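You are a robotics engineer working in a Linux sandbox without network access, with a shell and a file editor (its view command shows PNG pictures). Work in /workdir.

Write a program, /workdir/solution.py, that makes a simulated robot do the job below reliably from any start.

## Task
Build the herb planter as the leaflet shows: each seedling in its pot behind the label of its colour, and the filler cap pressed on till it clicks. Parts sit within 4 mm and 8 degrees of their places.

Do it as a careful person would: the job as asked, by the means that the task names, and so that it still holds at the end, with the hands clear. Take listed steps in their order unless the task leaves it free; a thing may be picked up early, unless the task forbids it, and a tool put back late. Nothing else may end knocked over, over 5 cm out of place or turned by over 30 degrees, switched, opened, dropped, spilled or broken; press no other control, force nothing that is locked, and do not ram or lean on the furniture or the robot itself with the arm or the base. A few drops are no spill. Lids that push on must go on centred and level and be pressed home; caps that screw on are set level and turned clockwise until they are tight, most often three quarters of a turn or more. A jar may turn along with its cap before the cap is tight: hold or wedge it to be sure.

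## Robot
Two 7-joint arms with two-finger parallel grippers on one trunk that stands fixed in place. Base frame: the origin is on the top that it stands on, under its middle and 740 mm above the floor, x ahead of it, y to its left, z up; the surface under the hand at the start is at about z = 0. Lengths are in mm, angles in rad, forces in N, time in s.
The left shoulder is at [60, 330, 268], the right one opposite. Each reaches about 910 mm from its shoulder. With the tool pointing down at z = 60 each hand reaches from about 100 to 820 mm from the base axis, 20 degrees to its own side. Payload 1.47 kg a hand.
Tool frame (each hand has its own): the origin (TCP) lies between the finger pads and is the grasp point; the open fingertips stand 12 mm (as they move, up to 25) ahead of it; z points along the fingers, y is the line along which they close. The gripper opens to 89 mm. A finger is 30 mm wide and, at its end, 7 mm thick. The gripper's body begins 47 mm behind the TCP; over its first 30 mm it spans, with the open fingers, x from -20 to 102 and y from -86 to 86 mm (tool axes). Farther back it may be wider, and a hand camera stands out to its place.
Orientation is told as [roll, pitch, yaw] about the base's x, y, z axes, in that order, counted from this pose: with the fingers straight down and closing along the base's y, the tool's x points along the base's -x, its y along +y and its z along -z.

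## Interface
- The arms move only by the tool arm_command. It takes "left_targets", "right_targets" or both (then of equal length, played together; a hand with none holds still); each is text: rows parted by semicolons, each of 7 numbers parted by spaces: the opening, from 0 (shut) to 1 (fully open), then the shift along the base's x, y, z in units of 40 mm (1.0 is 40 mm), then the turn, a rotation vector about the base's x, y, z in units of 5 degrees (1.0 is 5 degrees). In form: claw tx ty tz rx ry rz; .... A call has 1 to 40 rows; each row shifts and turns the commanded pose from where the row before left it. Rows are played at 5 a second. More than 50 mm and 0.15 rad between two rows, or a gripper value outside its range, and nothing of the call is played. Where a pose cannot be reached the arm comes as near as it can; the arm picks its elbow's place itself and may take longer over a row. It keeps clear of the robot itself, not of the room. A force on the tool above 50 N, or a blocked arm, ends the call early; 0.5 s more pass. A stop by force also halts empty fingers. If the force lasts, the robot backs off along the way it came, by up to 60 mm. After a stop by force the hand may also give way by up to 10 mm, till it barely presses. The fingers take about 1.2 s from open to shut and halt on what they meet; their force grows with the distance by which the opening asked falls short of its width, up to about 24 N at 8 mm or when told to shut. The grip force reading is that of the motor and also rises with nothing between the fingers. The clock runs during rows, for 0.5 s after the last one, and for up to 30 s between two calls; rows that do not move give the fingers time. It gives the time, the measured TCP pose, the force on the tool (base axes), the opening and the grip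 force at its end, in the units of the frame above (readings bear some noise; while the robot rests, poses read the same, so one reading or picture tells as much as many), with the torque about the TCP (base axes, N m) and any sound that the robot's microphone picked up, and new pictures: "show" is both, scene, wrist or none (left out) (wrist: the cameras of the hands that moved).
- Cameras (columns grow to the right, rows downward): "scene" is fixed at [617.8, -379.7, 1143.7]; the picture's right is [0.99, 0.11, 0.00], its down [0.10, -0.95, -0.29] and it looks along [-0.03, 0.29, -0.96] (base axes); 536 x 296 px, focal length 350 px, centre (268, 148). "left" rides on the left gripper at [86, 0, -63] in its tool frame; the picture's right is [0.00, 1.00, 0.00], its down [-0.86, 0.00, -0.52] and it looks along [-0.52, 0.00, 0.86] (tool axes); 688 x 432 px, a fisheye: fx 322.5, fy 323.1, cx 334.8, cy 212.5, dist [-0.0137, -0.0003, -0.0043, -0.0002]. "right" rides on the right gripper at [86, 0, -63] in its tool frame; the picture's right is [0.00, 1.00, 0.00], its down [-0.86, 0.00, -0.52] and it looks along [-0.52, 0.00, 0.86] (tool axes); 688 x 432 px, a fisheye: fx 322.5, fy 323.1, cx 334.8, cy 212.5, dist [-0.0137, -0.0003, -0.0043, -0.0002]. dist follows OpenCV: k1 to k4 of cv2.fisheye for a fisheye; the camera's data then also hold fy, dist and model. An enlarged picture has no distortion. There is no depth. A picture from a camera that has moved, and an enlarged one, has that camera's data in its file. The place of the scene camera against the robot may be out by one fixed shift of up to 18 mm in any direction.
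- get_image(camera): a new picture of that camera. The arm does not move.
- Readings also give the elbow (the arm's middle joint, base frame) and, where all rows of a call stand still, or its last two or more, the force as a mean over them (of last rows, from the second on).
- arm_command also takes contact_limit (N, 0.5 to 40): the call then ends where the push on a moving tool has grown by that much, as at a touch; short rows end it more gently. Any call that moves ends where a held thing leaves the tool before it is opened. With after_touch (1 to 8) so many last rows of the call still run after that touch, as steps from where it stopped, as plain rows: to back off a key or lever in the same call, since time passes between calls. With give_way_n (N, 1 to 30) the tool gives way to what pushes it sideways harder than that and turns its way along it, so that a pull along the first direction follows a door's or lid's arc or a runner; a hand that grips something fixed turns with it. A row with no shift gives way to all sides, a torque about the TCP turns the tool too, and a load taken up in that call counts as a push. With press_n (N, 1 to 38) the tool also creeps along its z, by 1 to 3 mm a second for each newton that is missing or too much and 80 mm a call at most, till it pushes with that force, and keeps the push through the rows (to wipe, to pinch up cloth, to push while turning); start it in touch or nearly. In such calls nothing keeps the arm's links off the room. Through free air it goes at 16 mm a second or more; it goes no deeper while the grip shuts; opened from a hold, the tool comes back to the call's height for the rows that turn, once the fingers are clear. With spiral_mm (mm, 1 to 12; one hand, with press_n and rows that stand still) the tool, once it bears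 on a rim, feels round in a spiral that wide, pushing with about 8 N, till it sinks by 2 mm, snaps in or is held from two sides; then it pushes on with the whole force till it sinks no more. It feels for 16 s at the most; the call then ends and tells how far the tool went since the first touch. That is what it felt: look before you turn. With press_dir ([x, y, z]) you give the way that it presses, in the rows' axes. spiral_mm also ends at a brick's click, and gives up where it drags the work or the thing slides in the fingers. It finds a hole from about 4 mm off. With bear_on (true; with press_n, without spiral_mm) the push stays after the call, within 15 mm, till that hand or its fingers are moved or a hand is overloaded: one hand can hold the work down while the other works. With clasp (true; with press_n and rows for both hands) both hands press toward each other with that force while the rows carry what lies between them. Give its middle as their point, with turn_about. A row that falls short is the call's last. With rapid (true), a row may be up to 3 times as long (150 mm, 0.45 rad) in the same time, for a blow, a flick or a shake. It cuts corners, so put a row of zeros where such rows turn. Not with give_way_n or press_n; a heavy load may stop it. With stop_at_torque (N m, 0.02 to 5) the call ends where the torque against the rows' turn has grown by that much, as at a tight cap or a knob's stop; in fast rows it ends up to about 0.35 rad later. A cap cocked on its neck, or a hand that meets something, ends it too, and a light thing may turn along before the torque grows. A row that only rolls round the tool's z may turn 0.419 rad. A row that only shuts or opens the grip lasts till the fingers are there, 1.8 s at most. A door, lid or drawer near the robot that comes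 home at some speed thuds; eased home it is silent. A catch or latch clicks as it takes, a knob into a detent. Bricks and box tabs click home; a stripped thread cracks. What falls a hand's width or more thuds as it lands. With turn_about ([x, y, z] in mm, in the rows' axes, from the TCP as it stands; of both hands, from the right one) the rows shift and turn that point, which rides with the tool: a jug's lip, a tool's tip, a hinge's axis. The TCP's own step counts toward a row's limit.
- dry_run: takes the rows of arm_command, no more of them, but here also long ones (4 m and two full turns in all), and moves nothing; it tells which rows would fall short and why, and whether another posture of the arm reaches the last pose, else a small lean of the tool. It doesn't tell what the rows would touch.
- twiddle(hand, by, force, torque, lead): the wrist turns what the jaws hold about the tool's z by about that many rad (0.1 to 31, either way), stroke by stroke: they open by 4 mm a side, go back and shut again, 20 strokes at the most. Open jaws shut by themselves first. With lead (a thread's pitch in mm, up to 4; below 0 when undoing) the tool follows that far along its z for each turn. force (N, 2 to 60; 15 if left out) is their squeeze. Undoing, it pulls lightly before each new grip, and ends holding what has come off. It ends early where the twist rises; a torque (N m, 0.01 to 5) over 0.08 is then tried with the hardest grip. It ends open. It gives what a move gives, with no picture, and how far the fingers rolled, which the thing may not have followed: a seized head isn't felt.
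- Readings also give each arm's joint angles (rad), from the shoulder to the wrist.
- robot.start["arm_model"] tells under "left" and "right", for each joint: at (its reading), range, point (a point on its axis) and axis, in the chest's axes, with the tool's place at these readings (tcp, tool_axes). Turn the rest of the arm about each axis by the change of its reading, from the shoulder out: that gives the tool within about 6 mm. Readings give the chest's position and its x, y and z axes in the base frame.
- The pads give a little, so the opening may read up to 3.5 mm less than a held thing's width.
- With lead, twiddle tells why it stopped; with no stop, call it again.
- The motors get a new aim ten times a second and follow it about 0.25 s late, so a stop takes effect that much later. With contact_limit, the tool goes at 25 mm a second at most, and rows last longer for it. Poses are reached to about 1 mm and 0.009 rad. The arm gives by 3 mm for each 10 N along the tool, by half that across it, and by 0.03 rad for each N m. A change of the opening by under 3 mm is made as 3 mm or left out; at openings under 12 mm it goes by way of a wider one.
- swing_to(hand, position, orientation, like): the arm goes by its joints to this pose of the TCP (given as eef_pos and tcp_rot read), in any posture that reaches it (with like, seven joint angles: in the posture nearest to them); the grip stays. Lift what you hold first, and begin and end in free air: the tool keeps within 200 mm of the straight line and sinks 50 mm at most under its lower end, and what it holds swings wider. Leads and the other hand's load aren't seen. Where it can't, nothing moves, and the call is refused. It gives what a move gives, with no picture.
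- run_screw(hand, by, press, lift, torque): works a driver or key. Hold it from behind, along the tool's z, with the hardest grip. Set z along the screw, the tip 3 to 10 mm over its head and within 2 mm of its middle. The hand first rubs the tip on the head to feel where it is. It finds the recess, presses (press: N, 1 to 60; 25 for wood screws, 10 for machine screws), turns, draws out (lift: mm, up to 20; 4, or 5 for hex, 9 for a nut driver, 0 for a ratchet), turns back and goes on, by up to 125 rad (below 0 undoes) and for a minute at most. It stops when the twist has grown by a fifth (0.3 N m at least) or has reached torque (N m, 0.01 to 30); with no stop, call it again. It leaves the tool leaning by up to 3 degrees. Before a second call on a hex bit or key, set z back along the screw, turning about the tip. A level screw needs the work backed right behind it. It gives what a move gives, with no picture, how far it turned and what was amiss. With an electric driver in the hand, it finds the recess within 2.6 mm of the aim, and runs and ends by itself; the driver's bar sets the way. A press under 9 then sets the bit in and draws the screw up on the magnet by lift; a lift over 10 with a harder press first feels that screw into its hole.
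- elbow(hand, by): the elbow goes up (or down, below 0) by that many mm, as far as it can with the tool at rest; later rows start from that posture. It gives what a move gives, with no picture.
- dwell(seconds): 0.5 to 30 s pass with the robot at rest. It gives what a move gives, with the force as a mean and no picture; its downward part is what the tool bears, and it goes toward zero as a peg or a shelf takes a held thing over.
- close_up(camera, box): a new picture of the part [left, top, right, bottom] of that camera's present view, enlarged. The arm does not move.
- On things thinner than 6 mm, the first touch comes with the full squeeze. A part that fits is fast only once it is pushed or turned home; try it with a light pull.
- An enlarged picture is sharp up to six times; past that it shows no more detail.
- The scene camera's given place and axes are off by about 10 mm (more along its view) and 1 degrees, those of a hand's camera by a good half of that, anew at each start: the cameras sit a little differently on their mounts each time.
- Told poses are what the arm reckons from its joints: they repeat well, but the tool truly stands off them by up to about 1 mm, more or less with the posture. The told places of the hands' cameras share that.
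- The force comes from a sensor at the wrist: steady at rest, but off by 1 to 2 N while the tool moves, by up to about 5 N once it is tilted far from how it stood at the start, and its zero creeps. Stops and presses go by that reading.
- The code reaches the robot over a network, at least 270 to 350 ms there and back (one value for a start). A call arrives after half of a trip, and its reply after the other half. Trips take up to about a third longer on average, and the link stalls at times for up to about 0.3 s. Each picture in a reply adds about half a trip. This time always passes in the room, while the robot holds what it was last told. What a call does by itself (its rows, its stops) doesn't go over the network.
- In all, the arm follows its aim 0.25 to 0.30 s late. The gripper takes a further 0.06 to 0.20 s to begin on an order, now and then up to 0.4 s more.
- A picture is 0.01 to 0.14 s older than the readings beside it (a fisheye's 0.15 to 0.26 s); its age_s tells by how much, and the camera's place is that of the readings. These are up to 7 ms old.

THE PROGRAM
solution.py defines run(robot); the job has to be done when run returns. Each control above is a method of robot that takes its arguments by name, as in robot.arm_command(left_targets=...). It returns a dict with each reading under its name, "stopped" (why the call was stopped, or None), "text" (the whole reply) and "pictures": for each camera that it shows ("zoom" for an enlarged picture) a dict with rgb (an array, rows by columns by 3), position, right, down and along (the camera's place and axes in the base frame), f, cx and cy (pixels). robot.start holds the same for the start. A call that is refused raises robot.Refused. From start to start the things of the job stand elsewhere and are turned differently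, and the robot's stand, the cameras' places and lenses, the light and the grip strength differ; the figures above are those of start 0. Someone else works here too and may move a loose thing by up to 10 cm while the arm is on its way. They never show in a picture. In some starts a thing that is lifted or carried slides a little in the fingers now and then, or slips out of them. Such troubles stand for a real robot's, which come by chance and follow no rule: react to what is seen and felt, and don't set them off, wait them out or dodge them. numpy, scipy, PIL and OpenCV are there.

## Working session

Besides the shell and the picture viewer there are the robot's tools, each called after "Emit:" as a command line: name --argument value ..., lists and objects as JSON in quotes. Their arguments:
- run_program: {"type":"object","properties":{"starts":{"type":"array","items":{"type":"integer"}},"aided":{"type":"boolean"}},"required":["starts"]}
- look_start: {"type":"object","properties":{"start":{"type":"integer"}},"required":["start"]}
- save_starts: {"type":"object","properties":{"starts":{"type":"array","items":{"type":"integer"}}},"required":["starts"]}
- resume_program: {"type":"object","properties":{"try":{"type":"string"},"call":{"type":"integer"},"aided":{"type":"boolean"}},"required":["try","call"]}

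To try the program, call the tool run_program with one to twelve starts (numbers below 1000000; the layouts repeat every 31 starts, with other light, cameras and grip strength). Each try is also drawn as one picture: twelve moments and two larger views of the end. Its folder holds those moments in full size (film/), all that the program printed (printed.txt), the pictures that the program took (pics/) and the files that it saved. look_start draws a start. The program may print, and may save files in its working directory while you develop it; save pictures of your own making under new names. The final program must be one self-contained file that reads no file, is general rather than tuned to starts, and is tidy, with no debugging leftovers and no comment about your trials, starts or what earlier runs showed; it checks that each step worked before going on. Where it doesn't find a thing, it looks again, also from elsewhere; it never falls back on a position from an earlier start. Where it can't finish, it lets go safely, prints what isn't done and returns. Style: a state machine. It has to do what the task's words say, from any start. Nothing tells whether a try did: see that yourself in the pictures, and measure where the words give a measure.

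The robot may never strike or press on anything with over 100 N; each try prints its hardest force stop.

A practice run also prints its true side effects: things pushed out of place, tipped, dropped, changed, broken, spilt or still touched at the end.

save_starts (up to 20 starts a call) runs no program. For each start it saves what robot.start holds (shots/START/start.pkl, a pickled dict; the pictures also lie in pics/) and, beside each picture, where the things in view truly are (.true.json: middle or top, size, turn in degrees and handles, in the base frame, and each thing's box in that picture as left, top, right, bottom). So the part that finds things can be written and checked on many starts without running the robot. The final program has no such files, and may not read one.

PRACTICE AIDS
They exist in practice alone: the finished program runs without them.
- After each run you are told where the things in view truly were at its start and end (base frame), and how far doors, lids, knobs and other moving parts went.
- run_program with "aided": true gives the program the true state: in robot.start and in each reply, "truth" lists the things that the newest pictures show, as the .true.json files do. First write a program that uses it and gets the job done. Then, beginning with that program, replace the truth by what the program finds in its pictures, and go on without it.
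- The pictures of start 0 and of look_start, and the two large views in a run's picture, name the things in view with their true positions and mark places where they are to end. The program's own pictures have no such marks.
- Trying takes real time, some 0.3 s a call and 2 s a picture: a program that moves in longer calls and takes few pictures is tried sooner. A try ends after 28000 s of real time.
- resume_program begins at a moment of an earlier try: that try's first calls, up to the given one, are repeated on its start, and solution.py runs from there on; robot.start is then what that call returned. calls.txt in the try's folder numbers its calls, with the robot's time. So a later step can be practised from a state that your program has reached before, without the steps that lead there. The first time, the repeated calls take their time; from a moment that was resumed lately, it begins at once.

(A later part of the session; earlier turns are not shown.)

```bash
cd /workdir/dev; cat src/40_view.py src/50_room.py
```

```text
# ---------------------------------------------------------------------------------------------------- pictures

EDGE_BLURS = (1.0, 2.5, 6.0)


class View:
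    """One picture of a wrist camera."""

    def __init__(self, arm, picture, load=None):
        self.arm, self.rgb, self.opening, self.load = arm, picture['rgb'], arm.width, load
        self.focal, self.centre = np.array([picture['f'], picture['fy']]), np.array([picture['cx'], picture['cy']])
        self.lens = np.r_[picture['dist'][::-1], 1]
        axes = Rotation.from_matrix(np.array([picture['right'], picture['down'], picture['along']]).T).as_matrix()
        self.told = frame(picture['position'], axes)
        self.tool = self.told @ inv(CAMERA_MOUNT)

    @property
    def camera(self):
        return self.told @ self.arm.mount_error

    def forget(self):
        """Drops what was worked out before the camera was calibrated."""
        for name in ('clear', 'beyond_load', 'colours', 'edge_maps'):
            self.__dict__.pop(name, None)

    @property
    def eye(self):
        return self.camera[:3, 3]

    def project(self, points):
        camera = self.camera
        local = (points - camera[:3, 3]) @ camera[:3, :3]
        radius = np.hypot(local[..., 0], local[..., 1]) + 1e-9
        angle = np.minimum(np.arctan2(radius, local[..., 2]), 1.5)
        return local[..., :2] * (angle * np.polyval(self.lens, angle ** 2) / radius)[..., None] * self.focal + self.centre

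    def point_at(self, pixel, height):
        """Where the ray through a pixel comes down to this height."""
        offset = (pixel - self.centre) / self.focal
        radius = angle = norm(offset) + 1e-9
        for _ in range(5):
            angle = radius / np.polyval(self.lens, angle ** 2)
        ray = self.camera[:3, :3] @ np.r_[np.sin(angle) * offset / radius, np.cos(angle)]
        return self.eye + ray * (height - self.eye[2]) / min(ray[2], -0.05)

    def scale_at(self, point):
        """Pixels for each millimetre."""
        return self.focal[0] / norm(point - self.eye)

    def read(self, image, pixels):
        index = np.clip(pixels + 0.5, 0, np.array(image.shape[1::-1]) - 1).astype(int)
        return image[index[..., 1], index[..., 0]]

    @cached_property
    def clear(self):
        """The pixels that show the room, not the lens's rim or the fingers."""
        mask = np.zeros(self.rgb.shape[:2], np.uint8)
        cv2.circle(mask, tuple(self.centre.astype(int).tolist()), int(self.focal[0] * 1.02), 1, -1)
        for piece in finger_pieces(self.opening):
            cv2.fillConvexPoly(mask, self.hull(carried(self.tool, piece)), 0)
        return cv2.erode(mask, np.ones((7, 7), np.uint8), borderValue=0)

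    @cached_property
    def beyond_load(self):
        """The clear pixels that the held part doesn't cover."""
        mask = self.clear.copy()
        if self.load is not None:
            cv2.fillConvexPoly(mask, self.hull(carried(self.tool, self.load)), 0)
        return cv2.erode(mask, np.ones((3, 3), np.uint8))

    def hull(self, points):
        return cv2.convexHull(self.project(points).round().astype(np.int32))

    @cached_property
    def colours(self):
        """For each colour, how well each pixel agrees with it (0 to 1)."""
        balanced = np.clip(cv2.GaussianBlur(self.rgb, (0, 0), 0.7) * self.arm.white_balance / 255, 0, 1)
        hue, saturation, value = cv2.split(cv2.cvtColor(balanced.astype(np.float32), cv2.COLOR_RGB2HSV))

        def within(values, low, high, softness):
            return np.clip(0.5 + np.minimum(values - low, high - values) / softness, 0, 1)

        maps = {}
        for name, (hues, saturations, values) in COLOURS.items():
            middle, half = np.mean(hues), np.ptp(hues) / 2
            agrees = within(abs((hue - middle + 180) % 360 - 180), -9, half + 9 * (half >= 180), 6)
            for channel, (low, high) in ((saturation, saturations), (value, values)):
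                agrees = agrees * within(channel, low - (low == 0), high + (high == 1), 0.08)
            maps[name] = (agrees * self.clear).astype(np.float32)
        maps['yellow'][self.rgb[..., 0] > 249] *= 0.45  # glaring wood looks yellow too
        return maps

    @cached_property
    def edge_maps(self):
        """Thin edges as vectors of twice their normal's angle, blurred by each of EDGE_BLURS."""
        image = cv2.GaussianBlur(self.rgb.astype(np.float32), (0, 0), 0.8)
        dx, dy = cv2.Sobel(image, -1, 1, 0), cv2.Sobel(image, -1, 0, 1)
        thin = cv2.Canny((4 * dx).astype(np.int16), (4 * dy).astype(np.int16), 40, 70, L2gradient=True) > 0
        xx, yy, xy = (dx * dx).sum(2), (dy * dy).sum(2), (dx * dy).sum(2)
        vectors = np.dstack([xx - yy, 2 * xy]) * (thin * self.clear / (xx + yy + 1500))[..., None]
        maps = [cv2.GaussianBlur(vectors.astype(np.float32), (0, 0), blur) * blur * 2.5 for blur in EDGE_BLURS]
        return [m / np.maximum(1, norm(m, axis=2, keepdims=True)) for m in maps]

    def blobs(self, colour):
        """Middle and area (of the convex hull, in pixels) of each patch of that colour."""
        mask = ((self.colours[colour] > 0.5) & (self.beyond_load > 0)).astype(np.uint8)
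        mask = cv2.morphologyEx(mask, cv2.MORPH_CLOSE, np.ones((3, 3), np.uint8))
        for contour in cv2.findContours(mask, cv2.RETR_EXTERNAL, cv2.CHAIN_APPROX_SIMPLE)[0]:
            moments = cv2.moments(cv2.convexHull(contour))
            if moments['m00'] > 12:
                yield np.array([moments['m10'], moments['m01']]) / moments['m00'], moments['m00']


class Outline:
    """The edges and colours that a view should show of a shape that is near this pose."""

    def __init__(self, view, shape, pose, visible):
        self.view = view
        self.scale = view.scale_at(carried(pose, [shape.size * (0, 0, 0.5)])[0])
        eye = carried(inv(pose), [view.eye])[0]
        edges = shape.edges(eye)
        edges = edges[~shape.hides(edges[:, :3], eye)]
        seen = visible(view, carried(pose, edges[:, :3]))
        self.share = seen.mean() if len(seen) else 0.0
        self.points = edges[seen, :3]
        along = (view.project(carried(pose, self.points + 0.1 * edges[seen, 3:]))
                 - view.project(carried(pose, self.points))) * 10
        self.lengths = np.minimum(norm(along, axis=1) * shape.edge_step, 4) + 1e-9
        angle = np.arctan2(along[:, 0], -along[:, 1])
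        self.normals, self.doubled = np.c_[np.cos(angle), np.sin(angle)], np.c_[np.cos(2 * angle), np.sin(2 * angle)]
        self.weight = self.lengths.sum()
        self.skin = {}
        for colour, points in shape.skin.items():
            points = points[~shape.hides(points, eye)]
            points = points[visible(view, carried(pose, points))]
            if len(points) > 8:
                self.skin[colour] = points
        self.targets = self.trust = None

    def edge_score(self, poses, level=0):
        vectors = self.view.read(self.view.edge_maps[level], self.view.project(carried(poses, self.points)))
        return (vectors * self.doubled).sum(-1) @ self.lengths / self.weight

    def colour_score(self, poses):
        scores = [self.view.read(self.view.colours[colour], self.view.project(carried(poses, points))).mean(-1)
                  for colour, points in self.skin.items()]
        return np.prod(scores, axis=0) ** (1 / len(scores)) if scores else 0.0

    def snap(self, pose, gate):
        """Finds for each edge point the picture's edge that lies across from it, within about gate pixels."""
        offsets = np.arange(-int(5 * gate + 4), int(5 * gate + 5)) / 2
        pixels = self.view.project(carried(pose, self.points))
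        across = pixels[:, None] + self.normals[:, None] * offsets[:, None]
        image, sideways = self.view.rgb.astype(np.float32), self.normals[:, None, ::-1] * (-1, 1)
        profile = sum(cv2.remap(image, (across + k * sideways).astype(np.float32), None, cv2.INTER_CUBIC)
                      for k in (-1, 0, 1)) / 3
        strength = 2 * norm(gaussian_filter1d(profile, 1.6, axis=1, order=1, mode='nearest'), axis=2)
        before, here, after = strength[:, :-2], strength[:, 1:-1], strength[:, 2:]
        peaks = (here > before) & (here >= after) & (here > 2)
        merit = peaks * np.sqrt(here) * np.exp(-0.5 * (offsets[1:-1] / gate) ** 2)
        best = np.arange(len(merit)), merit.argmax(axis=1)
        fine = (before - after)[best] / np.minimum((before + after - 2 * here)[best], -1e-9) / 4
        offset = offsets[1:-1][best[1]] + np.clip(fine, -0.5, 0.5)
        self.targets = pixels + self.normals * offset[:, None]
        trust = peaks[best] * np.minimum(here[best] / 15, 1) * self.lengths / 25 / (1 + (offset / gate) ** 2)
        self.trust = np.sqrt(trust) / max(0.4, 0.15 * self.scale)

    def misses(self, pose):
        """How far the edge points lie from the edges found for them, weighted by trust."""
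        return ((self.view.project(carried(pose, self.points)) - self.targets) * self.normals).sum(1) * self.trust


@dataclass
class Match:
    """A pose of a part, and how well edges and colours agree with it (0 to 1)."""
    pose: np.ndarray
    edges: float = 0.0
    colours: float = 0.0
    doubt: float = 0.0

    @property
    def score(self):
        return 0.7 * self.edges + 0.3 * self.colours - self.doubt

    @property
    def good(self):
        return self.edges > 0.3 and self.colours > 0.35


def outlines_of(shape, pose, views, visible):
    outlines = [Outline(view, shape, pose, visible) for view in views]
    return [outline for outline in outlines if outline.share > 0.2 and len(outline.points) > 15]


def agreement(outlines, poses, level=0):
    """Edge and colour scores over all outlines; little to be seen gives a low score."""
    total = sum(outline.weight for outline in outlines) + 10
    return (sum(outline.weight * outline.edge_score(poses, level) for outline in outlines) / total,
            sum(outline.weight * outline.colour_score(poses) for outline in outlines) / total)


def fit(shape, guess, spread, views, visible, axes=np.eye(3)):
    """The pose near the guess that agrees best with the views.

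    spread tells how far the guess may be off: shifts along the axes and turns about them.
    """
    middle = carried(guess, [shape.size * (0, 0, 0.5)])[0]
    spread, chance = np.array(spread, float), np.random.default_rng(0)

    def poses_at(x):
        poses = np.tile(guess, (len(x), 1, 1))
        turns = Rotation.from_rotvec(x[:, 3:] * spread[3:] @ axes.T, degrees=True).as_matrix()
        poses[:, :3, :3] = turns @ guess[:3, :3]
        poses[:, :3, 3] = turns @ (guess[:3, 3] - middle) + middle + x[:, :3] * spread[:3] @ axes.T
        return poses

    x, scatter = np.zeros(6), np.eye(6)
    lever = spread * np.r_[1, 1, 1, [np.radians(norm(shape.size) / 4)] * 3]
    for attempt in range(9):
        if attempt % 3 == 0:
            outlines = outlines_of(shape, poses_at(x[None])[0], views, visible)
            if not outlines:
                return Match(guess)
        pixels = np.sqrt(np.diag(scatter) @ lever ** 2 / 3) * max(outline.scale for outline in outlines)
        if pixels < 0.8:
            break
        trials = np.vstack([x, chance.multivariate_normal(x, scatter, 150)])
        edges, colours = agreement(outlines, poses_at(trials), np.searchsorted((2.5, 7), pixels))
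        best = trials[np.argsort(0.004 * (trials ** 2).sum(1) - edges - 0.6 * colours)[:12]]
        x, scatter = best.mean(0), 0.8 * np.cov(best.T) + 0.2 * scatter

    for attempt, gate in enumerate((2.5, 2.0, 1.5, 1.2, 1.0, 0.8, 0.8)):
        pose = poses_at(x[None])[0]
        if attempt % 3 == 0:
            outlines = outlines_of(shape, pose, views, visible)
            if not outlines:
                return Match(guess)
        for outline in outlines:
            outline.snap(pose, gate)
        x = improve(lambda y: np.concatenate([y] + [o.misses(poses_at(y[None])[0]) for o in outlines]), x)
    pose = poses_at(x[None])[0]
    return Match(pose, *agreement(outlines, pose))


def white_balance(pixels):
    """The gains that make these pixels grey, leaving out dark and glaring ones."""
    pixels = pixels[(pixels.min(axis=1) > 140) & (pixels.max(axis=1) < 246)].astype(float)
    return 1 / np.median(pixels / pixels.mean(axis=1, keepdims=True), axis=0) if len(pixels) > 30 else np.ones(3)


def improve(residuals, x):
    """One Gauss-Newton step."""
    here = residuals(x)
    slopes = np.array([residuals(x + 1e-4 * unit) - here for unit in np.eye(len(x))]).T / 1e-4
    return x - np.linalg.lstsq(slopes, here, rcond=None)[0]


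def calibrate(arm, shape, views, poses, visible):
    """Finds how the camera truly sits on its mount from views of one part, with the pose that each of them gave."""
    outlines = [Outline(view, shape, pose, visible) for view, pose in zip(views, poses)]
    for outline, pose in zip(outlines, poses):
        outline.snap(pose, 1.0)
    mount_error, x = arm.mount_error, np.zeros(12)

    def apply(y):
        arm.mount_error = mount_error @ shift(*y[:3]) @ spin(*y[3:6])
        return poses[-1] @ shift(*y[6:9]) @ spin(*y[9:])

    def residuals(y):
        pose = apply(y)
        return np.concatenate([y[:3] / 4, y[3:6] / 0.5] + [outline.misses(pose) for outline in outlines])

    for gate in (None, None, 1.5, 1.0, 0.8):
        for outline in outlines if gate else ():
            outline.snap(apply(x), gate)
        x = improve(residuals, x)
    pose = apply(x)
    return Match(pose, *agreement(outlines, pose))


# ---------------------------------------------------------------------------------------------------- the room

MAP_CORNER, MAP_SIZE = np.array([-100, -560]), (1050, 1000)  # the area within the arms' reach, in cells of 1 mm
BOARD_TOP, TALL = 10.0, 330.0


class Heights:
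    """How high things stand over each place of the table."""

    def __init__(self, grid):
        self.grid = grid

    @staticmethod
    def cells(points):
        index = np.clip(points[..., :2] - MAP_CORNER, 0, np.array(MAP_SIZE) - 1).astype(int)
        return index[..., 0], index[..., 1]

    def grown(self, margin):
        disc = cv2.getStructuringElement(cv2.MORPH_ELLIPSE, (2 * margin + 1,) * 2)
        return Heights(cv2.dilate(self.grid, disc))

    def gaps(self, points):
        """How far each point is above what stands under it."""
        return points[..., 2] - self.grid[self.cells(points)]


@dataclass(eq=False)
class Part:
    kind: Kind
    pose: np.ndarray
    score: float = 1.0
    placed: bool = False

    @property
    def middle(self):
        return carried(self.pose, [self.kind.shape.size * (0, 0, 0.5)])[0]

    @property
    def lowest(self):
        return carried(self.pose, self.kind.shape.bulk(3000))[:, 2].min()

    def overlaps(self, other):
        return norm(self.middle - other.middle) < 0.7 * self.kind.shape.size[:2].max()


def beside_fingers(view, points):
    return view.read(view.clear, view.project(points)) > 0


def in_the_open(view, points):
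    return view.read(view.beyond_load, view.project(points)) > 0


class Room:
    """What the pictures have shown of the table and the parts on it."""

    def __init__(self, arms):
        self.parts = []
        self.fixed = np.zeros(MAP_SIZE, np.float32)
        for place, radius in [((0, 0), 45)] + [(arm.shoulder[:2], 55) for arm in arms]:
            cv2.circle(self.fixed, tuple(int(c) for c in (place - MAP_CORNER)[::-1]), radius, TALL, -1)

    def of_kind(self, kind):
        return [part for part in self.parts if part.kind is kind]

    def heights(self, without=None, glass=True):
        grid = self.fixed.copy()
        for part in self.parts:
            if part is not without:
                surface = part.kind.shape.surface
                points = carried(part.pose, surface[glass | (surface[:, 3] >= OPAQUE), :3])
                np.maximum.at(grid, Heights.cells(points), points[:, 2].astype(np.float32))
        return Heights(grid)

    def sight(self, without=None):
        """A test of which points a view can show, with the other parts standing in the way."""
        heights, steps = self.heights(without, glass=False), np.arange(2.0, 130, 2.5)[:, None]

        def visible(view, points):
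            rays = (view.eye - points) / norm(view.eye - points, axis=1, keepdims=True)
            marched = points[:, None] + rays[:, None] * steps
            hidden = (heights.gaps(marched) < -1) & (heights.grid[Heights.cells(marched)] > 0)
            return in_the_open(view, points) & ~hidden.any(axis=1)

        return visible

    @staticmethod
    def ground_picture(views, measure, cell):
        """The mean over the views of some measure of their pixels, laid on the table's plane."""
        x, y = np.indices(np.array(MAP_SIZE) // cell) * cell + MAP_CORNER[:, None, None]
        ground, total, weights = np.dstack([x, y, 0 * x]), 0, 1e-6
        for view in views:
            pixels = view.project(ground)
            weight = view.read(view.clear, pixels) * np.maximum(view.eye[2] / norm(ground - view.eye, axis=2) - 0.4, 0)
            total, weights = total + weight * view.read(measure(view), pixels), weights + weight
        return total / weights

    def find_mat(self, views, cell=3):
        """The pose of the green work mat, or None."""
        mask = (self.ground_picture(views, lambda view: view.colours['mat'], cell) > 0.5).astype(np.uint8)
        cells = np.argwhere(cv2.morphologyEx(mask, cv2.MORPH_OPEN, np.ones((9, 9), np.uint8)))
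        if len(cells) * cell ** 2 < 150 ** 2:
            return None
        middle, sides, yaw = cv2.minAreaRect((cells * cell + MAP_CORNER).astype(np.float32))
        return shift(*middle) @ spin(z=(yaw + 90 * (sides[0] < sides[1]) + 90) % 180 - 90)

    def find_stand(self, views, mat, cell=5):
        """Marks large pale things, such as the leaflet's stand, as tall; wood and board are warmer in colour."""
        def paleness(view):
            balanced = cv2.GaussianBlur(view.rgb, (0, 0), 1.5) * view.arm.white_balance
            return 1 - (balanced[..., 0] - balanced[..., 2]) / np.maximum(balanced.max(axis=2), 1)

        mask = (self.ground_picture(views, paleness, cell) > 0.885).astype(np.uint8)
        mask = cv2.morphologyEx(mask, cv2.MORPH_OPEN, np.ones((3, 3), np.uint8))
        known = [mat[:2, 3]] + [part.middle[:2] for part in self.parts]
        for contour in cv2.findContours(mask, cv2.RETR_EXTERNAL, cv2.CHAIN_APPROX_SIMPLE)[0]:
            hull = cv2.convexHull(contour) * cell
            outside = [cv2.pointPolygonTest(hull, (place - MAP_CORNER)[::-1].tolist(), False) < 0 for place in known]
            if cv2.contourArea(hull) > 200 ** 2 and all(outside):
                cv2.fillConvexPoly(self.fixed, hull, TALL)

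    def supports(self, spot):
        """The heights on which a loose part may rest here: table or board, and the top of any large part."""
        tops = [carried(part.pose, [(0, 0, DECK_TOP)])[0, 2] for part in self.parts if part.kind.name == 'deck'
                and (abs(carried(inv(part.pose), [spot])[0, :2]) < part.kind.shape.size[:2] / 2 + 60).all()]
        return [BOARD_TOP / 2] + tops

    def identify(self, kind, view, pixel, area, views, visible):
        """The best match for a part of this kind that shows as this patch of its colour."""
        mark, guesses = kind.shape.skin[kind.mark], []
        for support in self.supports(view.point_at(pixel, 40)):
            for rest in kind.rests:
                anchor = carried(rest.pose, mark).mean(axis=0)
                pose = shift(*view.point_at(pixel, support + anchor[2]) - anchor) @ rest.pose
                if 0.2 < area / (cv2.contourArea(view.hull(carried(pose, mark))) + 1) < 2.0:
                    outlines = outlines_of(kind.shape, pose, [view], in_the_open)
                    if outlines:
                        edges, colours = agreement(outlines, pose, 1)
                        guesses.append((edges + colours / 2 - 3 * rest.doubt, pose, rest))
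        best = Match(np.eye(4))
        for promise, pose, rest in sorted(guesses, key=lambda guess: -guess[0])[:4]:
            if promise < 0.12:
                break
            match = fit(kind.shape, pose, rest.spread, best_views(kind.shape, pose, views, visible, view), visible)
            match.doubt = rest.doubt
            best = max(best, match, key=lambda m: m.score)
            if best.score < 0.2:
                break
        return best

    def explains(self, view, pixel, colour, parts):
        """Whether one of these parts shows that colour at this pixel."""
        hulls = [view.hull(carried(part.pose, part.kind.shape.skin[colour]))
                 for part in parts if colour in part.kind.shape.skin]
        return any(cv2.pointPolygonTest(hull, pixel.tolist(), True) > -3 for hull in hulls)

    def search(self, kind, views):
        """Adds to the map the parts of this kind that it lacks and that these views show."""
        missing = kind.count - len(self.of_kind(kind))
        visible, found = self.sight() if missing else None, []
        for view in views:
            for pixel, area in view.blobs(kind.mark):
                sure = [part for part in found if part.score > 0.52]
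                spot = view.point_at(pixel, 30)
                within = (spot[:2] > MAP_CORNER + 90).all() and (spot[:2] < MAP_CORNER + MAP_SIZE - 50).all()
                if len(sure) >= missing or not within or self.explains(view, pixel, kind.mark, self.parts + sure):
                    continue
                match = self.identify(kind, view, pixel, area, views, visible)
                part = Part(kind, match.pose, match.score)
                rivals = [other for other in found if other.overlaps(part)]
                if match.good and self.has_room_for(part) and all(other.score < part.score for other in rivals):
                    found = [other for other in found if other not in rivals] + [part]
        self.parts += sorted(found, key=lambda part: -part.score)[:missing]
        note('search', kind.name, missing, [(p.middle.round(), round(tilt_of(p.pose)), round(p.score, 2)) for p in found]) if missing else 0

    def has_room_for(self, part):
        taken = any(other.overlaps(part) for other in self.of_kind(part.kind))
        return not taken and self.fixed[Heights.cells(part.middle)] < TALL

    def mark_holder(self, part):
        """Notes the holder that a label or the gauge stands in."""
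        cv2.circle(self.fixed, tuple(int(c) for c in (part.pose[:2, 3] - MAP_CORNER)[::-1]), 9, BOARD_TOP + 16, -1)

    def measure(self, part, views, spread):
        visible = self.sight(without=part)
        return fit(part.kind.shape, part.pose, spread, views, visible)

    def move(self, part, pose):
        """Updates a part's pose; the parts of the planter move together."""
        change = pose @ inv(part.pose)
        for other in self.parts:
            if other is part or (part.placed and other.placed):
                other.pose = change @ other.pose

    def refresh(self, view, but=None):
        """Looks anew for the loose parts that this view should show, but doesn't."""
        for part in [part for part in self.parts if not part.placed and part is not but]:
            outline = Outline(view, part.kind.shape, part.pose, in_the_open)
            if outline.share < 0.7 or outline.scale < 0.8 or self.shows(outline, part):
                continue
            outline = Outline(view, part.kind.shape, part.pose, self.sight(without=part))
            if outline.share > 0.7 and part.kind.mark in outline.skin and not self.shows(outline, part):
                note('gone', part.kind.name, part.middle.round(), outline.edge_score(part.pose, 1), outline.colour_score(part.pose))
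                self.parts.remove(part)
                self.search(part.kind, [view])

    @staticmethod
    def shows(outline, part):
        return outline.edge_score(part.pose, 1) + outline.colour_score(part.pose) > 0.5


def best_views(shape, pose, views, visible, first=None, count=3):
    """The few views that show most of a shape at this pose."""
    def worth(view):
        points = carried(pose, shape.bulk(60) + (0, 0, 1))
        return np.inf if view is first else visible(view, points).mean() ** 2 * view.scale_at(points[0])

    return sorted(views, key=worth, reverse=True)[:count]
```

```bash
cd /workdir/dev; cat src/60_plan.py; cat harness.py mk.sh
```

```text
# ---------------------------------------------------------------------------------------------------- planning

CLEARANCE = 14.0        # between what moves and what it passes
FREE_LEVEL = 105.0      # an empty hand crosses the table above all loose parts
CARRY_LEVEL = 36.0      # a load passes above the board and its holders
LOOK_HEIGHT = 85.0


@dataclass
class Plan:
    """How a part is to be moved: the tool's pose in the part's frame, and the part's pose at the end."""
    arm: Arm
    grip: Grip
    hold: np.ndarray
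    goal: np.ndarray
    cost: float


class Planner:
    """Chooses grips and ways for one arm among all things but the part that it handles."""

    def __init__(self, arm, room, part=None):
        self.arm, self.part = arm, part
        self.heights = room.heights(without=part)
        self.tight, self.loose = self.heights.grown(2), self.heights.grown(8)
        low = Heights(np.where(self.heights.grid < TALL, self.heights.grid, 0)).grown(int(CLEARANCE))
        self.wide = Heights(np.maximum(low.grid, self.tight.grid))

    def rise(self, tool, hand, ground):
        """How far the hand must be raised from this pose to stand clear."""
        points = carried(tool, hand)
        return max(0.0, 1 - self.tight.gaps(points).min(), ground + 1 - points[:, 2].min())

    def stance(self, tool, hand, ground, allowance):
        """What speaks against this pose of the hand; infinite where it can't be taken."""
        cost = self.arm.strain(tool)
        rise = self.rise(tool, hand, ground) if cost < np.inf else np.inf
        if rise > allowance:
            return np.inf
        crowding = (self.loose.gaps(carried(tool, hand)) + rise < 0).sum()
        sight = np.linspace(carried(tool, [(12, 0, 45)])[0], (tool @ CAMERA_MOUNT)[:3, 3], 30)[8:] + (0, 0, 20)
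        blind = self.heights.gaps(sight).min() < 0
        return cost + rise / 5 + min(crowding / 30, 2) + 2 * blind + 12 * abs(tool[2, 1])

    def plans(self, goals, drop):
        """All ways to bring the part to one of these poses, the best first; it may be let go that far above it."""
        part, found = self.part, []
        turns = [spin(z=turn) for turn in part.kind.turns]
        for grip in part.kind.grips:
            hand = hand_points(grip.width, grip.wide)
            ends = [(goal @ turn, Part(part.kind, goal).lowest) for goal in goals for turn in turns]
            ends = [(self.stance(end @ grip.pose, hand, min(ground, BOARD_TOP), drop), end) for end, ground in ends]
            ends = [(cost, end) for cost, end in ends if cost < np.inf]
            for turn in turns if ends else ():
                take = part.pose @ turn @ grip.pose
                cost = grip.cost + self.stance(take, hand, min(part.lowest, BOARD_TOP), 2.5)
                if cost < np.inf:
                    cost, end = min(((cost + more + norm(turn_between(take, end @ grip.pose)) / 200, end)
                                     for more, end in ends), key=lambda option: option[0])
                    found.append(Plan(self.arm, grip, turn @ grip.pose, end @ inv(turn), cost))
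        return sorted(found, key=lambda plan: plan.cost)

    def first_feasible(self, plans):
        """The first of these plans that the arm itself finds within its reach."""
        for plan in plans[:30]:
            take, leave = self.part.pose @ plan.hold, plan.goal @ plan.hold
            above = shift(z=LOOK_HEIGHT) @ take
            load = carried(inv(plan.hold), self.part.kind.shape.bulk(1500))
            way = self.route(self.arm.pose, above, plan.grip.wide) + [take]
            if self.arm.can_follow(way + self.route(take, leave, plan.grip.width, load)):
                return plan
        return None

    def route(self, start, goal, opening, load=None):
        """Poses from start to goal: straight up, across as low as is safe, and straight down."""
        track = self.arm.track(start, goal)
        moving = hand_points(opening) if load is None else np.vstack([hand_points(opening), load])
        level = FREE_LEVEL if load is None else CARRY_LEVEL
        needed = []
        for pose in track:
            points = carried(pose, moving)
            needed.append(pose[2, 3] + max(0, CLEARANCE - self.wide.gaps(points).min(), level - points[:, 2].min()))
        apart = abs(np.subtract.outer(*[np.arange(len(track))] * 2))
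        levels = (np.array(needed) - 18 * np.maximum(apart - 1, 0)).max(axis=1)
        way = [shift(z=z - pose[2, 3]) @ pose for z, pose in zip(levels, track)]
        return [way[0], *way, way[-1], goal]



# ---- development harness (not part of the final program)
import pickle as _pickle, traceback as _tb, time as _time
class _Proxy:
    def __init__(s, robot):
        s._r = robot; s.start = robot.start; s.Refused = robot.Refused; s.log = []; s.truth = robot.start.get('truth'); s.clock = 0
    def __getattr__(s, name):
        def call(**k):
            try: r = getattr(s._r, name)(**k)
            except s._r.Refused as e:
                s.log.append((name, k, {'refused': str(e)})); print('   refused', name, str(e)[:150]); raise
            q = dict(r)
            if q.get('pictures'):
                q['pictures'] = {c: dict(p, rgb=cv2.imencode('.png', p['rgb'])[1]) for c, p in q['pictures'].items()}
            if r.get('truth') is not None and r.get('pictures'): s.truth = r['truth']
            s.clock = r.get('clock', s.clock)
            s.log.append((name, k, q)); return r
        return call
_run = run
def run(robot):
    import builtins
    p = _Proxy(robot); globals()['PROXY'] = p; t0 = _time.process_time()
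    trace = open('trace.txt', 'w')
    def note(*a):
        builtins.print('[%3d %4.0fs p%d]' % (len(p.log), p.clock, sum(1 for l in p.log if l[2].get('pictures'))), *a, file=trace, flush=True)
    def both(*a):
        note(*a); builtins.print(*a)
    globals()['note'] = note; globals()['print'] = both
    np.set_printoptions(suppress=True, precision=2, linewidth=160)
    try: _run(p)
    except Exception: both(_tb.format_exc())
    finally:
        both('calls', len(p.log), 'clock', p.clock, 'cpu', round(_time.process_time() - t0))
        _pickle.dump((dict(robot.start), p.log), open('log.pkl', 'wb'))
def pr(T):
    return '(%.1f %.1f %.1f) r(%.1f %.1f %.1f)' % (*T[:3, 3], *Rotation.from_matrix(T[:3, :3]).as_euler('xyz', degrees=True))
_NAME = {'basil seedling':'green seedling','perilla seedling':'purple seedling','marjoram seedling':'yellow seedling','basil label':'green label','perilla label':'purple label','marjoram label':'yellow label','pot':'pot','cloche':'cloche','gauge':'gauge','cap':'cap','trough':'trough','deck':'deck'}
def truth_of(part):
    T = [t for t in (PROXY.truth or []) if any(k in t['name'] and v == part.kind.name for k, v in _NAME.items())]
    if not T: return ''
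    t = min(T, key=lambda t: norm(part.middle - t['centre'])); return 'truth %s yaw %s tilt %s' % (t['centre'], t['yaw'], t['tilt'])
#!/bin/bash
cd /workdir/dev; cat src/*.py > sol.py
if [ "$1" = dev ]; then cat sol.py $2 harness.py > ../solution.py; fi
if [ "$1" = final ]; then grep -v '^ *note(' sol.py > ../solution.py; fi
printf '\nnote = lambda *a: None\ntruth_of = lambda p: ""\npr = lambda T: ""\n' >> sol.py
```

```bash
cd /workdir/dev; cat src/70_job.py
```

```text
# ---------------------------------------------------------------------------------------------------- the job

SURVEY = [((430, -270, 0), 350, 180, -20), ((640, -40, 0), 340, 110, -8), ((660, -20, 0), 330, 215, -22),
          ((430, -60, 0), 430, 270, -31), ((170, 100, 0), 340, 215, -5), ((170, -130, 0), 340, 180, -5)]
IN_HAND_SPREAD = (3, 0.5, 3, 1, 5, 1)
PRESS_LIMIT = 44.0
MOST_TRIES = 7


class Stuck(Exception):
    """The job can't go on."""


class Job:
    """The state machine. Each state is a method that gives the next one."""

    def __init__(self, robot):
        self.robot = robot
        self.right, self.left = Arm(robot, 'right'), Arm(robot, 'left')
        self.arm = self.right
        self.room = Room((self.right, self.left))
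        self.kinds = catalogue()
        self.steps = leaflet(self.kinds)
        self.views = []
        self.mat = None             # where the planter is built
        self.spots = []             # flat places from which a part has been taken
        self.step = self.part = self.plan = None
        self.seating = False        # whether the plan leads to the part's seat, or only to a better place for it
        self.in_hand = None         # the held part's pose in the tool frame
        self.attempts = 0
        self.clicked = False

    def run(self):
        state = self.prepare
        while state:
            note('>', state.__name__)
            try:
                state = state()
            except (Stuck, self.robot.Refused) as reason:
                print(f'Cannot go on: {reason}')
                state = None if state in (self.let_go, self.leave) else self.let_go
        self.report()

    # ------------------------------------------------------------------------------------------------ helpers

    @property
    def load(self):
        return None if self.in_hand is None else carried(self.in_hand, self.part.kind.shape.bulk(1500))

    def planner(self):
        return Planner(self.arm, self.room, None if self.in_hand is None else self.part)

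    def look(self):
        self.views = self.views[-11:] + [View(self.arm, self.arm.picture(), self.load)]
        return self.views[-1]

    def travel(self, goal):
        """Moves the hand over the things on the table; tells whether it got there."""
        way = self.planner().route(self.arm.pose, goal, self.arm.asked, self.load)
        stopped = self.arm.follow(way + [goal])
        note('travel', goal[:3, 3], 'top', max(p[2, 3] for p in way), 'off', distance(self.arm.pose, goal), stopped, self.arm.reading[self.arm.side + '_elbow']) if stopped or distance(self.arm.pose, goal) > 2 or self.arm.reading[self.arm.side + '_elbow'][2] < 400 else 0
        return not stopped and distance(self.arm.pose, goal) < 6

    def look_from(self, target, reach, yaw, lean):
        """A picture of the target from that side, or None if the hand can't get there."""
        pose, planner = aimed_at(target, reach, yaw, lean), self.planner()
        moving = hand_points(FULL_OPENING) if self.load is None else np.vstack([hand_points(self.arm.asked), self.load])
        if self.arm.strain(pose) > 3 or planner.wide.gaps(carried(pose, moving)).min() < CLEARANCE:
            return None
        if not self.arm.can_follow(planner.route(self.arm.pose, pose, self.arm.asked, self.load)):
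            return None
        self.travel(pose)
        return self.look()

    def look_around(self, target, reach):
        """Pictures of the target from several sides, one after the other."""
        for yaw, lean in ((180, 0), (100, -5), (260, -5), (140, -28), (220, -28), (60, 15), (300, 15), (20, 0)):
            view = self.look_from(target, reach, yaw, lean)
            if view:
                yield view

    def park(self, arm):
        side = np.sign(arm.shoulder[1])
        arm.swing_to(tool_pose(arm.shoulder * (1, 1, 0) + (250, 60 * side, 330), 180 + 12 * side))

    def use(self, arm):
        """Hands the work over to this arm."""
        if arm is not self.arm:
            self.arm.follow([shift(z=max(0, 220 - self.arm.pose[2, 3])) @ self.arm.pose])
            self.park(self.arm)
            self.arm = arm

    def carrier(self):
        return self.room.of_kind(self.step.carrier)[0]

    def seat(self):
        """Where the part of this step belongs. Seedling and cloche go where their pot truly stands."""
        if self.step.carrier is None:
            return self.site()
        seat = self.carrier().pose @ self.step.seat
        for pot in self.room.of_kind(self.kinds['pot']):
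            offset = pot.middle[:2] - seat[:2, 3]
            if pot.placed and pot is not self.part and norm(offset) < 3:
                seat = shift(*np.clip(offset, -0.8, 0.8)) @ seat
        return seat

    def site(self):
        """The place nearest the mat's middle where the trough has room."""
        heights = self.room.heights(without=self.part).grown(15)
        foot = self.kinds['trough'].shape.bulk(4000)
        places = sorted(((x, y) for x in range(-70, 71, 10) for y in range(-40, 41, 10)), key=norm)
        for place in places:
            if heights.gaps(carried(self.mat @ shift(*place), foot)).min() >= 0:
                return self.mat @ shift(*place)
        raise Stuck('there is no room for the trough on the mat')

    def find_again(self, part, views):
        """Looks for a part of the planter that isn't where the map has it."""
        others = self.room.parts
        self.room.parts = [other for other in others if not other.placed]
        self.room.search(part.kind, views)
        found, self.room.parts = self.room.of_kind(part.kind), others
        if found:
            poses = [found[0].pose @ spin(z=turn) for turn in part.kind.turns]
            self.room.move(part, min(poses, key=lambda pose: norm(turn_between(pose, part.pose))))
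        return bool(found)

    def follow_planter(self, part, view):
        """Measures the trough or the deck anew; tells whether the view shows it."""
        match = self.room.measure(part, [view], (2, 2, 1, 0.4, 0.4, 0.7))
        note('planter', pr(match.pose), 'E%.2f C%.2f' % (match.edges, match.colours))
        if match.edges > 0.35:
            self.room.move(part, match.pose)
        return match.edges > 0.35 or self.find_again(part, [view])

    def measure_in_hand(self, view):
        """Measures how the part sits in the fingers; tells whether it is there at all."""
        best = Match(np.eye(4))
        for widen in (1, 3.5):
            match = fit(self.part.kind.shape, view.tool @ self.in_hand, np.multiply(IN_HAND_SPREAD, widen), [view],
                        beside_fingers, view.tool[:3, :3])
            best = max(best, match, key=lambda m: m.score)
            if best.score > 0.55:
                break
        note('in hand', pr(self.plan.hold @ inv(view.tool) @ best.pose), 'E%.2f C%.2f' % (best.edges, best.colours), 'w', self.arm.width, self.arm.reading[self.arm.side + '_grip_force'])
        if best.good:
            self.in_hand = inv(view.tool) @ best.pose
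        return best.good or (self.plan.grip.shut == 0 and abs(self.arm.width - self.plan.grip.width) < 4)

    def descend(self, depth, limit, slow):
        """Goes straight down, the last stretch slowly, till something is touched; gives how far it still had to go."""
        start, quick = self.arm.pose, max(0.0, depth - slow)
        middle, end = shift(z=-quick) @ start, shift(z=-depth) @ start
        rows = (self.arm.rows([start, middle], 5) if quick else []) + self.arm.rows([middle, end], 2)
        stopped = self.arm.play(rows, contact_limit=limit)
        note('descend', round(depth, 1), 'left', round(self.arm.pose[2, 3] - end[2, 3], 1), 'F', self.arm.force, (stopped or '')[:70], self.arm.reading.get('heard'))
        return self.arm.pose[2, 3] - end[2, 3]

    def rise(self, height):
        goal = shift(z=height) @ self.arm.pose
        return self.arm.follow([goal, goal], 15)

    # ------------------------------------------------------------------------------------------------ getting ready

    def prepare(self):
        self.park(self.left)
        self.right.swing_to(tool_pose(self.right.shoulder * (1, 1, 0) + (340, 100, 320), 195))
        self.right.set_opening(FULL_OPENING)
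        return self.survey

    def survey(self):
        """Pictures of the whole table; they give the deck, the mat and the leaflet's stand."""
        views = [view for view in (self.look_from(*sight) for sight in SURVEY) if view]
        self.balance_white(views)
        deck = self.kinds['deck']
        self.room.search(deck, views)
        more = (view for target, *_ in SURVEY for view in self.look_around(target, 330))
        while (mat := self.room.find_mat(self.views)) is None or not self.room.of_kind(deck):
            if next(more, None) is None:
                raise Stuck('the deck or the mat is not to be seen')
            self.room.search(deck, self.views[-2:])
        self.mat = mat
        self.room.find_stand(self.views, mat)
        return self.calibrate

    def balance_white(self, views):
        """A first guess at the camera's colour cast, from the palest things in view."""
        pixels = np.vstack([view.rgb[::4, ::4].reshape(-1, 3) for view in views]).astype(float)
        for limit in (0.14, 0.08, 0.05):
            balanced = pixels * self.arm.white_balance
            self.arm.white_balance = white_balance(pixels[np.ptp(balanced, axis=1) < limit * balanced.max(axis=1)])

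    def calibrate(self):
        """Views the deck from all round, to learn how the camera sits on its mount and what it makes of white."""
        deck, shape = self.room.of_kind(self.kinds['deck'])[0], self.kinds['deck'].shape
        first = len([view for view in self.views if view.arm is self.arm])
        views = self.views[-first:] if first else []
        for reach in (225, 330):
            for view in self.look_around(deck.middle, reach) if len(views) < first + 4 else ():
                views.append(view)
                if len(views) == first + 5:
                    break
        if not first:
            self.balance_white(views)
        visible = self.room.sight(without=deck)
        matches = [fit(shape, deck.pose, (7, 7, 7, 1, 1, 2), [view], visible) for view in views]
        seen = [(view, match.pose) for view, match in zip(views, matches)
                if match.edges > 0.42 and Outline(view, shape, match.pose, visible).share > 0.45]
        note('calibration views', [round(m.edges, 2) for m in matches], len(seen))
        if len(seen) < 5 - deck.placed or matches[-1].edges < 0.3:
            self.attempts += 1
            if self.attempts > 3 or not self.find_again(deck, views[-2:]):
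                raise Stuck('the camera cannot be calibrated on the deck')
            return self.calibrate
        match = calibrate(self.arm, shape, *zip(*seen), visible)
        white = [view.read(view.rgb, view.project(carried(match.pose, points))) for view, pose in seen
                 for points in Outline(view, shape, pose, visible).skin.values()]
        self.arm.white_balance, self.arm.calibrated = white_balance(np.vstack(white)), True
        note('calibrated', pr(match.pose), round(match.edges, 2), 'mount', pr(self.arm.mount_error), self.arm.white_balance)
        for view in self.views:
            view.forget()
        if deck.placed:
            return self.choose
        deck.pose = match.pose
        return self.map_parts

    def map_parts(self):
        for kind in self.kinds.values():
            self.room.search(kind, self.views)
        for part in self.room.parts:
            if part.kind.name.endswith(('label', 'gauge')) and tilt_of(part.pose) < 12:
                self.room.mark_holder(part)
        return self.choose

    # ------------------------------------------------------------------------------------------------ taking a part

    def choose(self):
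        """Picks the leaflet's next step, a part for it and a way to bring it there."""
        self.step = next((step for step in self.steps if step.part is None), None)
        if self.step is None:
            return self.inspect if self.clicked else self.press
        self.step.tries += 1
        if self.step.tries > MOST_TRIES:
            raise Stuck(f'the {self.step.kind.name} will not go into its place')
        if any(len(self.room.of_kind(kind)) < kind.count for kind in self.kinds.values()):
            self.search()
        loose = [part for part in self.room.of_kind(self.step.kind) if not part.placed]
        if not loose:
            raise Stuck(f'no {self.step.kind.name} is to be seen')
        self.use(self.right)
        options = []
        for self.part in loose:
            planner = Planner(self.right, self.room, self.part)
            options.append((planner, planner.plans([self.seat()], np.clip(self.step.depth - 4, 0, 9))))
        for planner, plans in sorted(options, key=lambda option: option[1][0].cost if option[1] else np.inf):
            self.part, self.plan, self.seating = planner.part, planner.first_feasible(plans), True
            if self.plan:
                note('plan', self.part.kind.name, self.part.middle.round(), 'cost %.1f' % self.plan.cost, 'w', self.plan.grip.width, 'take', pr(self.part.pose @ self.plan.hold @ HAND_DOWN), 'leave', pr(self.plan.goal @ self.plan.hold @ HAND_DOWN), [i for i, q in enumerate(plans) if q is self.plan], len(plans))
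                return self.approach
        return self.choose_detour

    def choose_detour(self):
        """A part that can't go straight to its seat is first stood up, or laid down where it can be taken better."""
        heights = self.room.heights(without=self.part).grown(30)
        upright = [spot for spot in self.spots if heights.gaps(carried(spot, self.part.kind.shape.bulk(300))).min() > 0]
        lying = frame((0, 0, self.part.middle[2] - self.part.lowest), self.part.pose[:3, :3])
        lying = lying @ shift(z=-self.part.kind.shape.size[2] / 2)
        as_it_lies = [spot @ shift(z=1) @ spin(z=yaw) @ lying for spot in upright for yaw in range(0, 360, 45)]
        for arm in (self.right, self.left):
            planner = Planner(arm, self.room, self.part)
            for goals in (upright, self.handy(as_it_lies, upright)):
                self.plan, self.seating = planner.first_feasible(planner.plans(goals, 2)), False
                if self.plan:
                    note('detour', arm.side, self.part.kind.name, 'cost %.1f' % self.plan.cost, 'w', self.plan.grip.width, 'take', pr(self.part.pose @ self.plan.hold @ HAND_DOWN), 'leave', pr(self.plan.goal @ self.plan.hold @ HAND_DOWN))
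                    self.use(arm)
                    return self.approach if arm.calibrated else self.calibrate
        raise Stuck(f'the {self.part.kind.name} cannot be taken where it lies')

    def handy(self, poses, upright):
        """Of these poses of the part, the few from which the right arm can best stand it up."""
        planner, costs = Planner(self.right, self.room, self.part), []
        for pose in poses:
            planner.part = Part(self.part.kind, pose)
            costs.append(min([plan.cost for plan in planner.plans(upright[:1], 2)], default=np.inf))
        return [poses[i] for i in np.argsort(costs)[:3] if costs[i] < np.inf]

    def search(self):
        """Looks from many sides for the parts that are missing from the map, beginning where the hand is."""
        here = self.arm.pose[:3, 3] * (1, 1, 0)
        self.arm.set_opening(FULL_OPENING)
        for target in [here] + [sight[0] for sight in SURVEY]:
            for count, view in zip(range(3), self.look_around(target, 300)):
                self.room.refresh(view)
                for kind in self.kinds.values():
                    self.room.search(kind, self.views[-1 - count:][::-1])
                if count and all(len(self.room.of_kind(kind)) == kind.count for kind in self.kinds.values()):
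                    return

    def approach(self):
        """Looks at the part from above its grip and again from just over it, since it may have been moved."""
        part, plan, views = self.part, self.plan, []
        self.arm.asked = plan.grip.wide
        sway = 1.5 if tilt_of(part.pose) < 3 and part.lowest < BOARD_TOP + 4 else 3
        for close in (False, True):
            take = part.pose @ plan.hold
            top = carried(part.pose, part.kind.shape.bulk(3000))[:, 2].max()
            over = top + 14 - carried(take, hand_points(plan.grip.wide))[:, 2].min()
            if close:
                self.arm.follow([shift(z=over) @ take] * 3, 20)
            elif not self.travel(shift(z=max(LOOK_HEIGHT, over + 50)) @ take):
                return self.choose
            views.append(self.look())
            self.room.refresh(views[-1], but=part)
            match = self.room.measure(part, views[-1:], (2.5, 2.5, 2, sway, sway, 2))
            note('look', pr(match.pose), 'E%.2f C%.2f' % (match.edges, match.colours), truth_of(part))
            if not match.good or distance(match.pose, part.pose) > 7:
                self.room.parts.remove(part)
                self.room.search(part.kind, views[-1:])
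                return self.choose
            part.pose = match.pose
        part.pose = self.room.measure(part, views, (1.5, 1.5, 1.5, sway / 2, sway / 2, 1)).pose
        note('both', pr(part.pose))
        return self.grasp

    def grasp(self):
        part, grip, planner = self.part, self.plan.grip, Planner(self.arm, self.room, self.part)
        take = part.pose @ self.plan.hold
        rise = planner.rise(take, hand_points(grip.width, grip.wide), min(part.lowest, BOARD_TOP))
        if rise > 4:
            return self.choose
        take = shift(z=rise) @ take
        self.arm.follow([shift(z=self.arm.pose[2, 3] - take[2, 3]) @ take] * 2)
        if self.descend(self.arm.pose[2, 3] - take[2, 3], 6, 0) > 2.5:
            self.rise(50)
            return self.choose
        self.arm.set_opening(grip.shut)
        note('shut', self.arm.width, self.arm.reading[self.arm.side + '_grip_force'], 'F', self.arm.force, 'off', self.arm.pose[:3, 3] - take[:3, 3])
        if abs(self.arm.width - grip.width + 1) > 4:
            self.arm.set_opening(max(grip.wide, self.arm.width + 6))
            self.rise(60)
            return self.choose
        self.in_hand = inv(take) @ part.pose
        if tilt_of(part.pose) < 3 and part.lowest < BOARD_TOP + 3 and part.kind.name.endswith(('pot', 'seedling')):
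            self.spots.append(frame(part.pose[:3, 3]))
        return self.lift

    def lift(self):
        load = carried(self.arm.pose, self.load)
        self.rise(max(20, CARRY_LEVEL - load[:, 2].min(), CLEARANCE - self.planner().tight.gaps(load).min()))
        view = self.look()
        if not self.measure_in_hand(view):
            return self.recover
        self.room.refresh(view, but=self.part)
        self.attempts = 0
        return self.carry

    def recover(self):
        """The part has left the fingers: it is struck off the map, to be looked for anew."""
        self.room.parts.remove(self.part)
        self.in_hand = None
        self.arm.set_opening(self.plan.grip.wide)
        self.rise(50)
        return self.choose

    # ------------------------------------------------------------------------------------------------ placing it

    def goal(self):
        """The plan's goal, kept up with the latest measure of the planter."""
        if not self.seating or self.step.carrier is None:
            return self.plan.goal
        seat = self.seat()
        return min((seat @ spin(z=turn) for turn in self.part.kind.turns),
                   key=lambda pose: norm(turn_between(pose, self.plan.goal)))

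    def carry(self):
        self.attempts += 1
        if self.attempts > 2 * MOST_TRIES:
            raise Stuck(f'the {self.part.kind.name} cannot be brought to its place')
        goal = self.goal()
        clear = CLEARANCE - self.planner().loose.gaps(carried(goal, self.part.kind.shape.bulk(1500))).min()
        hover = min(max(clear, self.step.depth * self.seating + CLEARANCE), 62)
        if self.travel(shift(z=hover) @ goal @ inv(self.in_hand)):
            return self.align
        return self.carry if self.measure_in_hand(self.look()) else self.recover

    def align(self):
        """Measures the part and the planter in one picture and corrects, till the part hangs just over its seat."""
        height = (self.step.depth if self.seating else 0) + 5
        for _ in range(5):
            view = self.look()
            if not self.measure_in_hand(view):
                return self.recover
            if self.seating and self.step.carrier and not self.follow_planter(self.carrier(), view):
                return self.find_planter
            held, wanted = view.tool @ self.in_hand, shift(z=height) @ self.goal()
            miss, askew = wanted[:3, 3] - held[:3, 3], norm(turn_between(held, wanted))
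            note('miss', miss, 'askew %.1f' % askew)
            if norm(miss[:2]) > 20:
                return self.carry
            if norm(miss[:2]) < 0.35 and abs(miss[2]) < 3 and askew * self.part.kind.shape.size.max() < 70:
                break
            tool = wanted @ inv(held) @ self.arm.pose
            self.arm.follow([shift(z=max(0, -miss[2])) @ tool, tool, tool, tool], 10)
        self.hanging = height - miss[2]
        return self.insert

    def find_planter(self):
        carrier = self.carrier()
        if not any(self.find_again(carrier, [view]) for view in self.look_around(carrier.middle, 380)):
            raise Stuck('the planter is not to be seen')
        return self.carry

    def insert(self):
        """Lowers the part till it rests, or as far as the fingers have room."""
        goal, grip, heavy = self.goal(), self.plan.grip, self.part.kind.name == 'trough'
        early = self.planner().rise(goal @ inv(self.in_hand), hand_points(grip.width, grip.width + 10), 0)
        beyond = 0 if early else 2.5
        short = self.descend(self.hanging - early + beyond, 12 if heavy else 3, 99 if self.hanging < 22 else 6) - beyond
        note('insert early %.1f short %.1f' % (early, short))
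        if self.seating and self.step.carrier and short > 3.2:
            self.rise(self.hanging - early - short + 2)
            return self.carry
        return self.release

    def release(self):
        self.part.pose, self.in_hand = self.goal(), None
        self.arm.set_opening(min(self.plan.grip.wide, self.plan.grip.width + 20))
        self.rise(LOOK_HEIGHT - 15)
        return self.check

    def check(self):
        """Sees that the part sits as it should; if not, it is taken again."""
        part, views = self.part, [self.look()]
        others = self.look_around(part.middle, 230)
        for _ in range(3):
            if self.seating and self.step.carrier:
                self.follow_planter(self.carrier(), views[-1])
            part.pose = goal = self.goal()
            match = self.room.measure(part, views[-2:], (2, 2, 2, 2, 2, 2))
            off, askew = distance(match.pose, goal), norm(turn_between(match.pose, goal))
            note('check', pr(inv(goal) @ match.pose), 'E%.2f C%.2f' % (match.edges, match.colours), truth_of(part))
            limits = {'trough': (12, 3), 'deck': (2.5, 1.3)}.get(part.kind.name, (3.2, 6.5))
            if match.good and (not self.seating or (off < limits[0] and askew < limits[1])):
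                part.pose, part.placed = match.pose, self.seating
                if self.seating:
                    self.step.part = part
                    poses = [match.pose @ spin(z=turn) for turn in part.kind.turns]
                    part.pose = min(poses, key=lambda pose: norm(turn_between(pose, self.mat)))
                return self.choose
            views.append(next(others, views[-1]))
        if match.good:
            part.pose = match.pose
        else:
            self.room.parts.remove(part)
        return self.choose

    # ------------------------------------------------------------------------------------------------ finishing

    def press(self):
        """Presses on the cap with shut fingers, harder by degrees, till it clicks."""
        cap = self.steps[-1].part
        self.arm.set_opening(0)
        planner, top = Planner(self.arm, self.room, cap), carried(cap.pose, [(0, 0, cap.kind.shape.size[2])])[0]
        touch = min((tool_pose(top + (0, 0, fingertip(0)), yaw) for yaw in range(0, 360, 15)),
                    key=lambda pose: planner.stance(pose, hand_points(0), 0, 0))
        if not self.travel(shift(z=8) @ touch):
            raise Stuck('the cap cannot be reached')
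        resting = self.arm.force[2]
        self.descend(12, 3, 12)
        for _ in range(16):
            note('press', self.arm.pose[:3, 3] - touch[:3, 3], self.arm.force, self.arm.sounds)
            self.clicked = any('snap' in sound or 'click' in sound for sound in self.arm.sounds)
            if self.clicked or self.arm.force[2] - resting > PRESS_LIMIT - 4:
                break
            self.arm.follow([shift(z=-1.5) @ self.arm.pose] * 2)
        self.rise(LOOK_HEIGHT)
        if not self.clicked:
            raise Stuck('the cap did not click')
        return self.inspect

    def inspect(self):
        return self.leave

    def let_go(self):
        """Sets down whatever is still held."""
        if self.in_hand is not None:
            self.descend(max(0, carried(self.arm.pose, self.load)[:, 2].min()), 4, 0)
            self.arm.set_opening(self.plan.grip.wide)
            self.in_hand = None
        return self.leave

    def leave(self):
        self.rise(max(0, 230 - self.arm.pose[2, 3]))
        return None

    def report(self):
        undone = [step.kind.name for step in self.steps if step.part is None]
        if not self.clicked:
            undone.append("the cap's click")
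        print('Not done: ' + ', '.join(undone) if undone else 'The herb planter is built.')


def run(robot):
    Job(robot).run()
```

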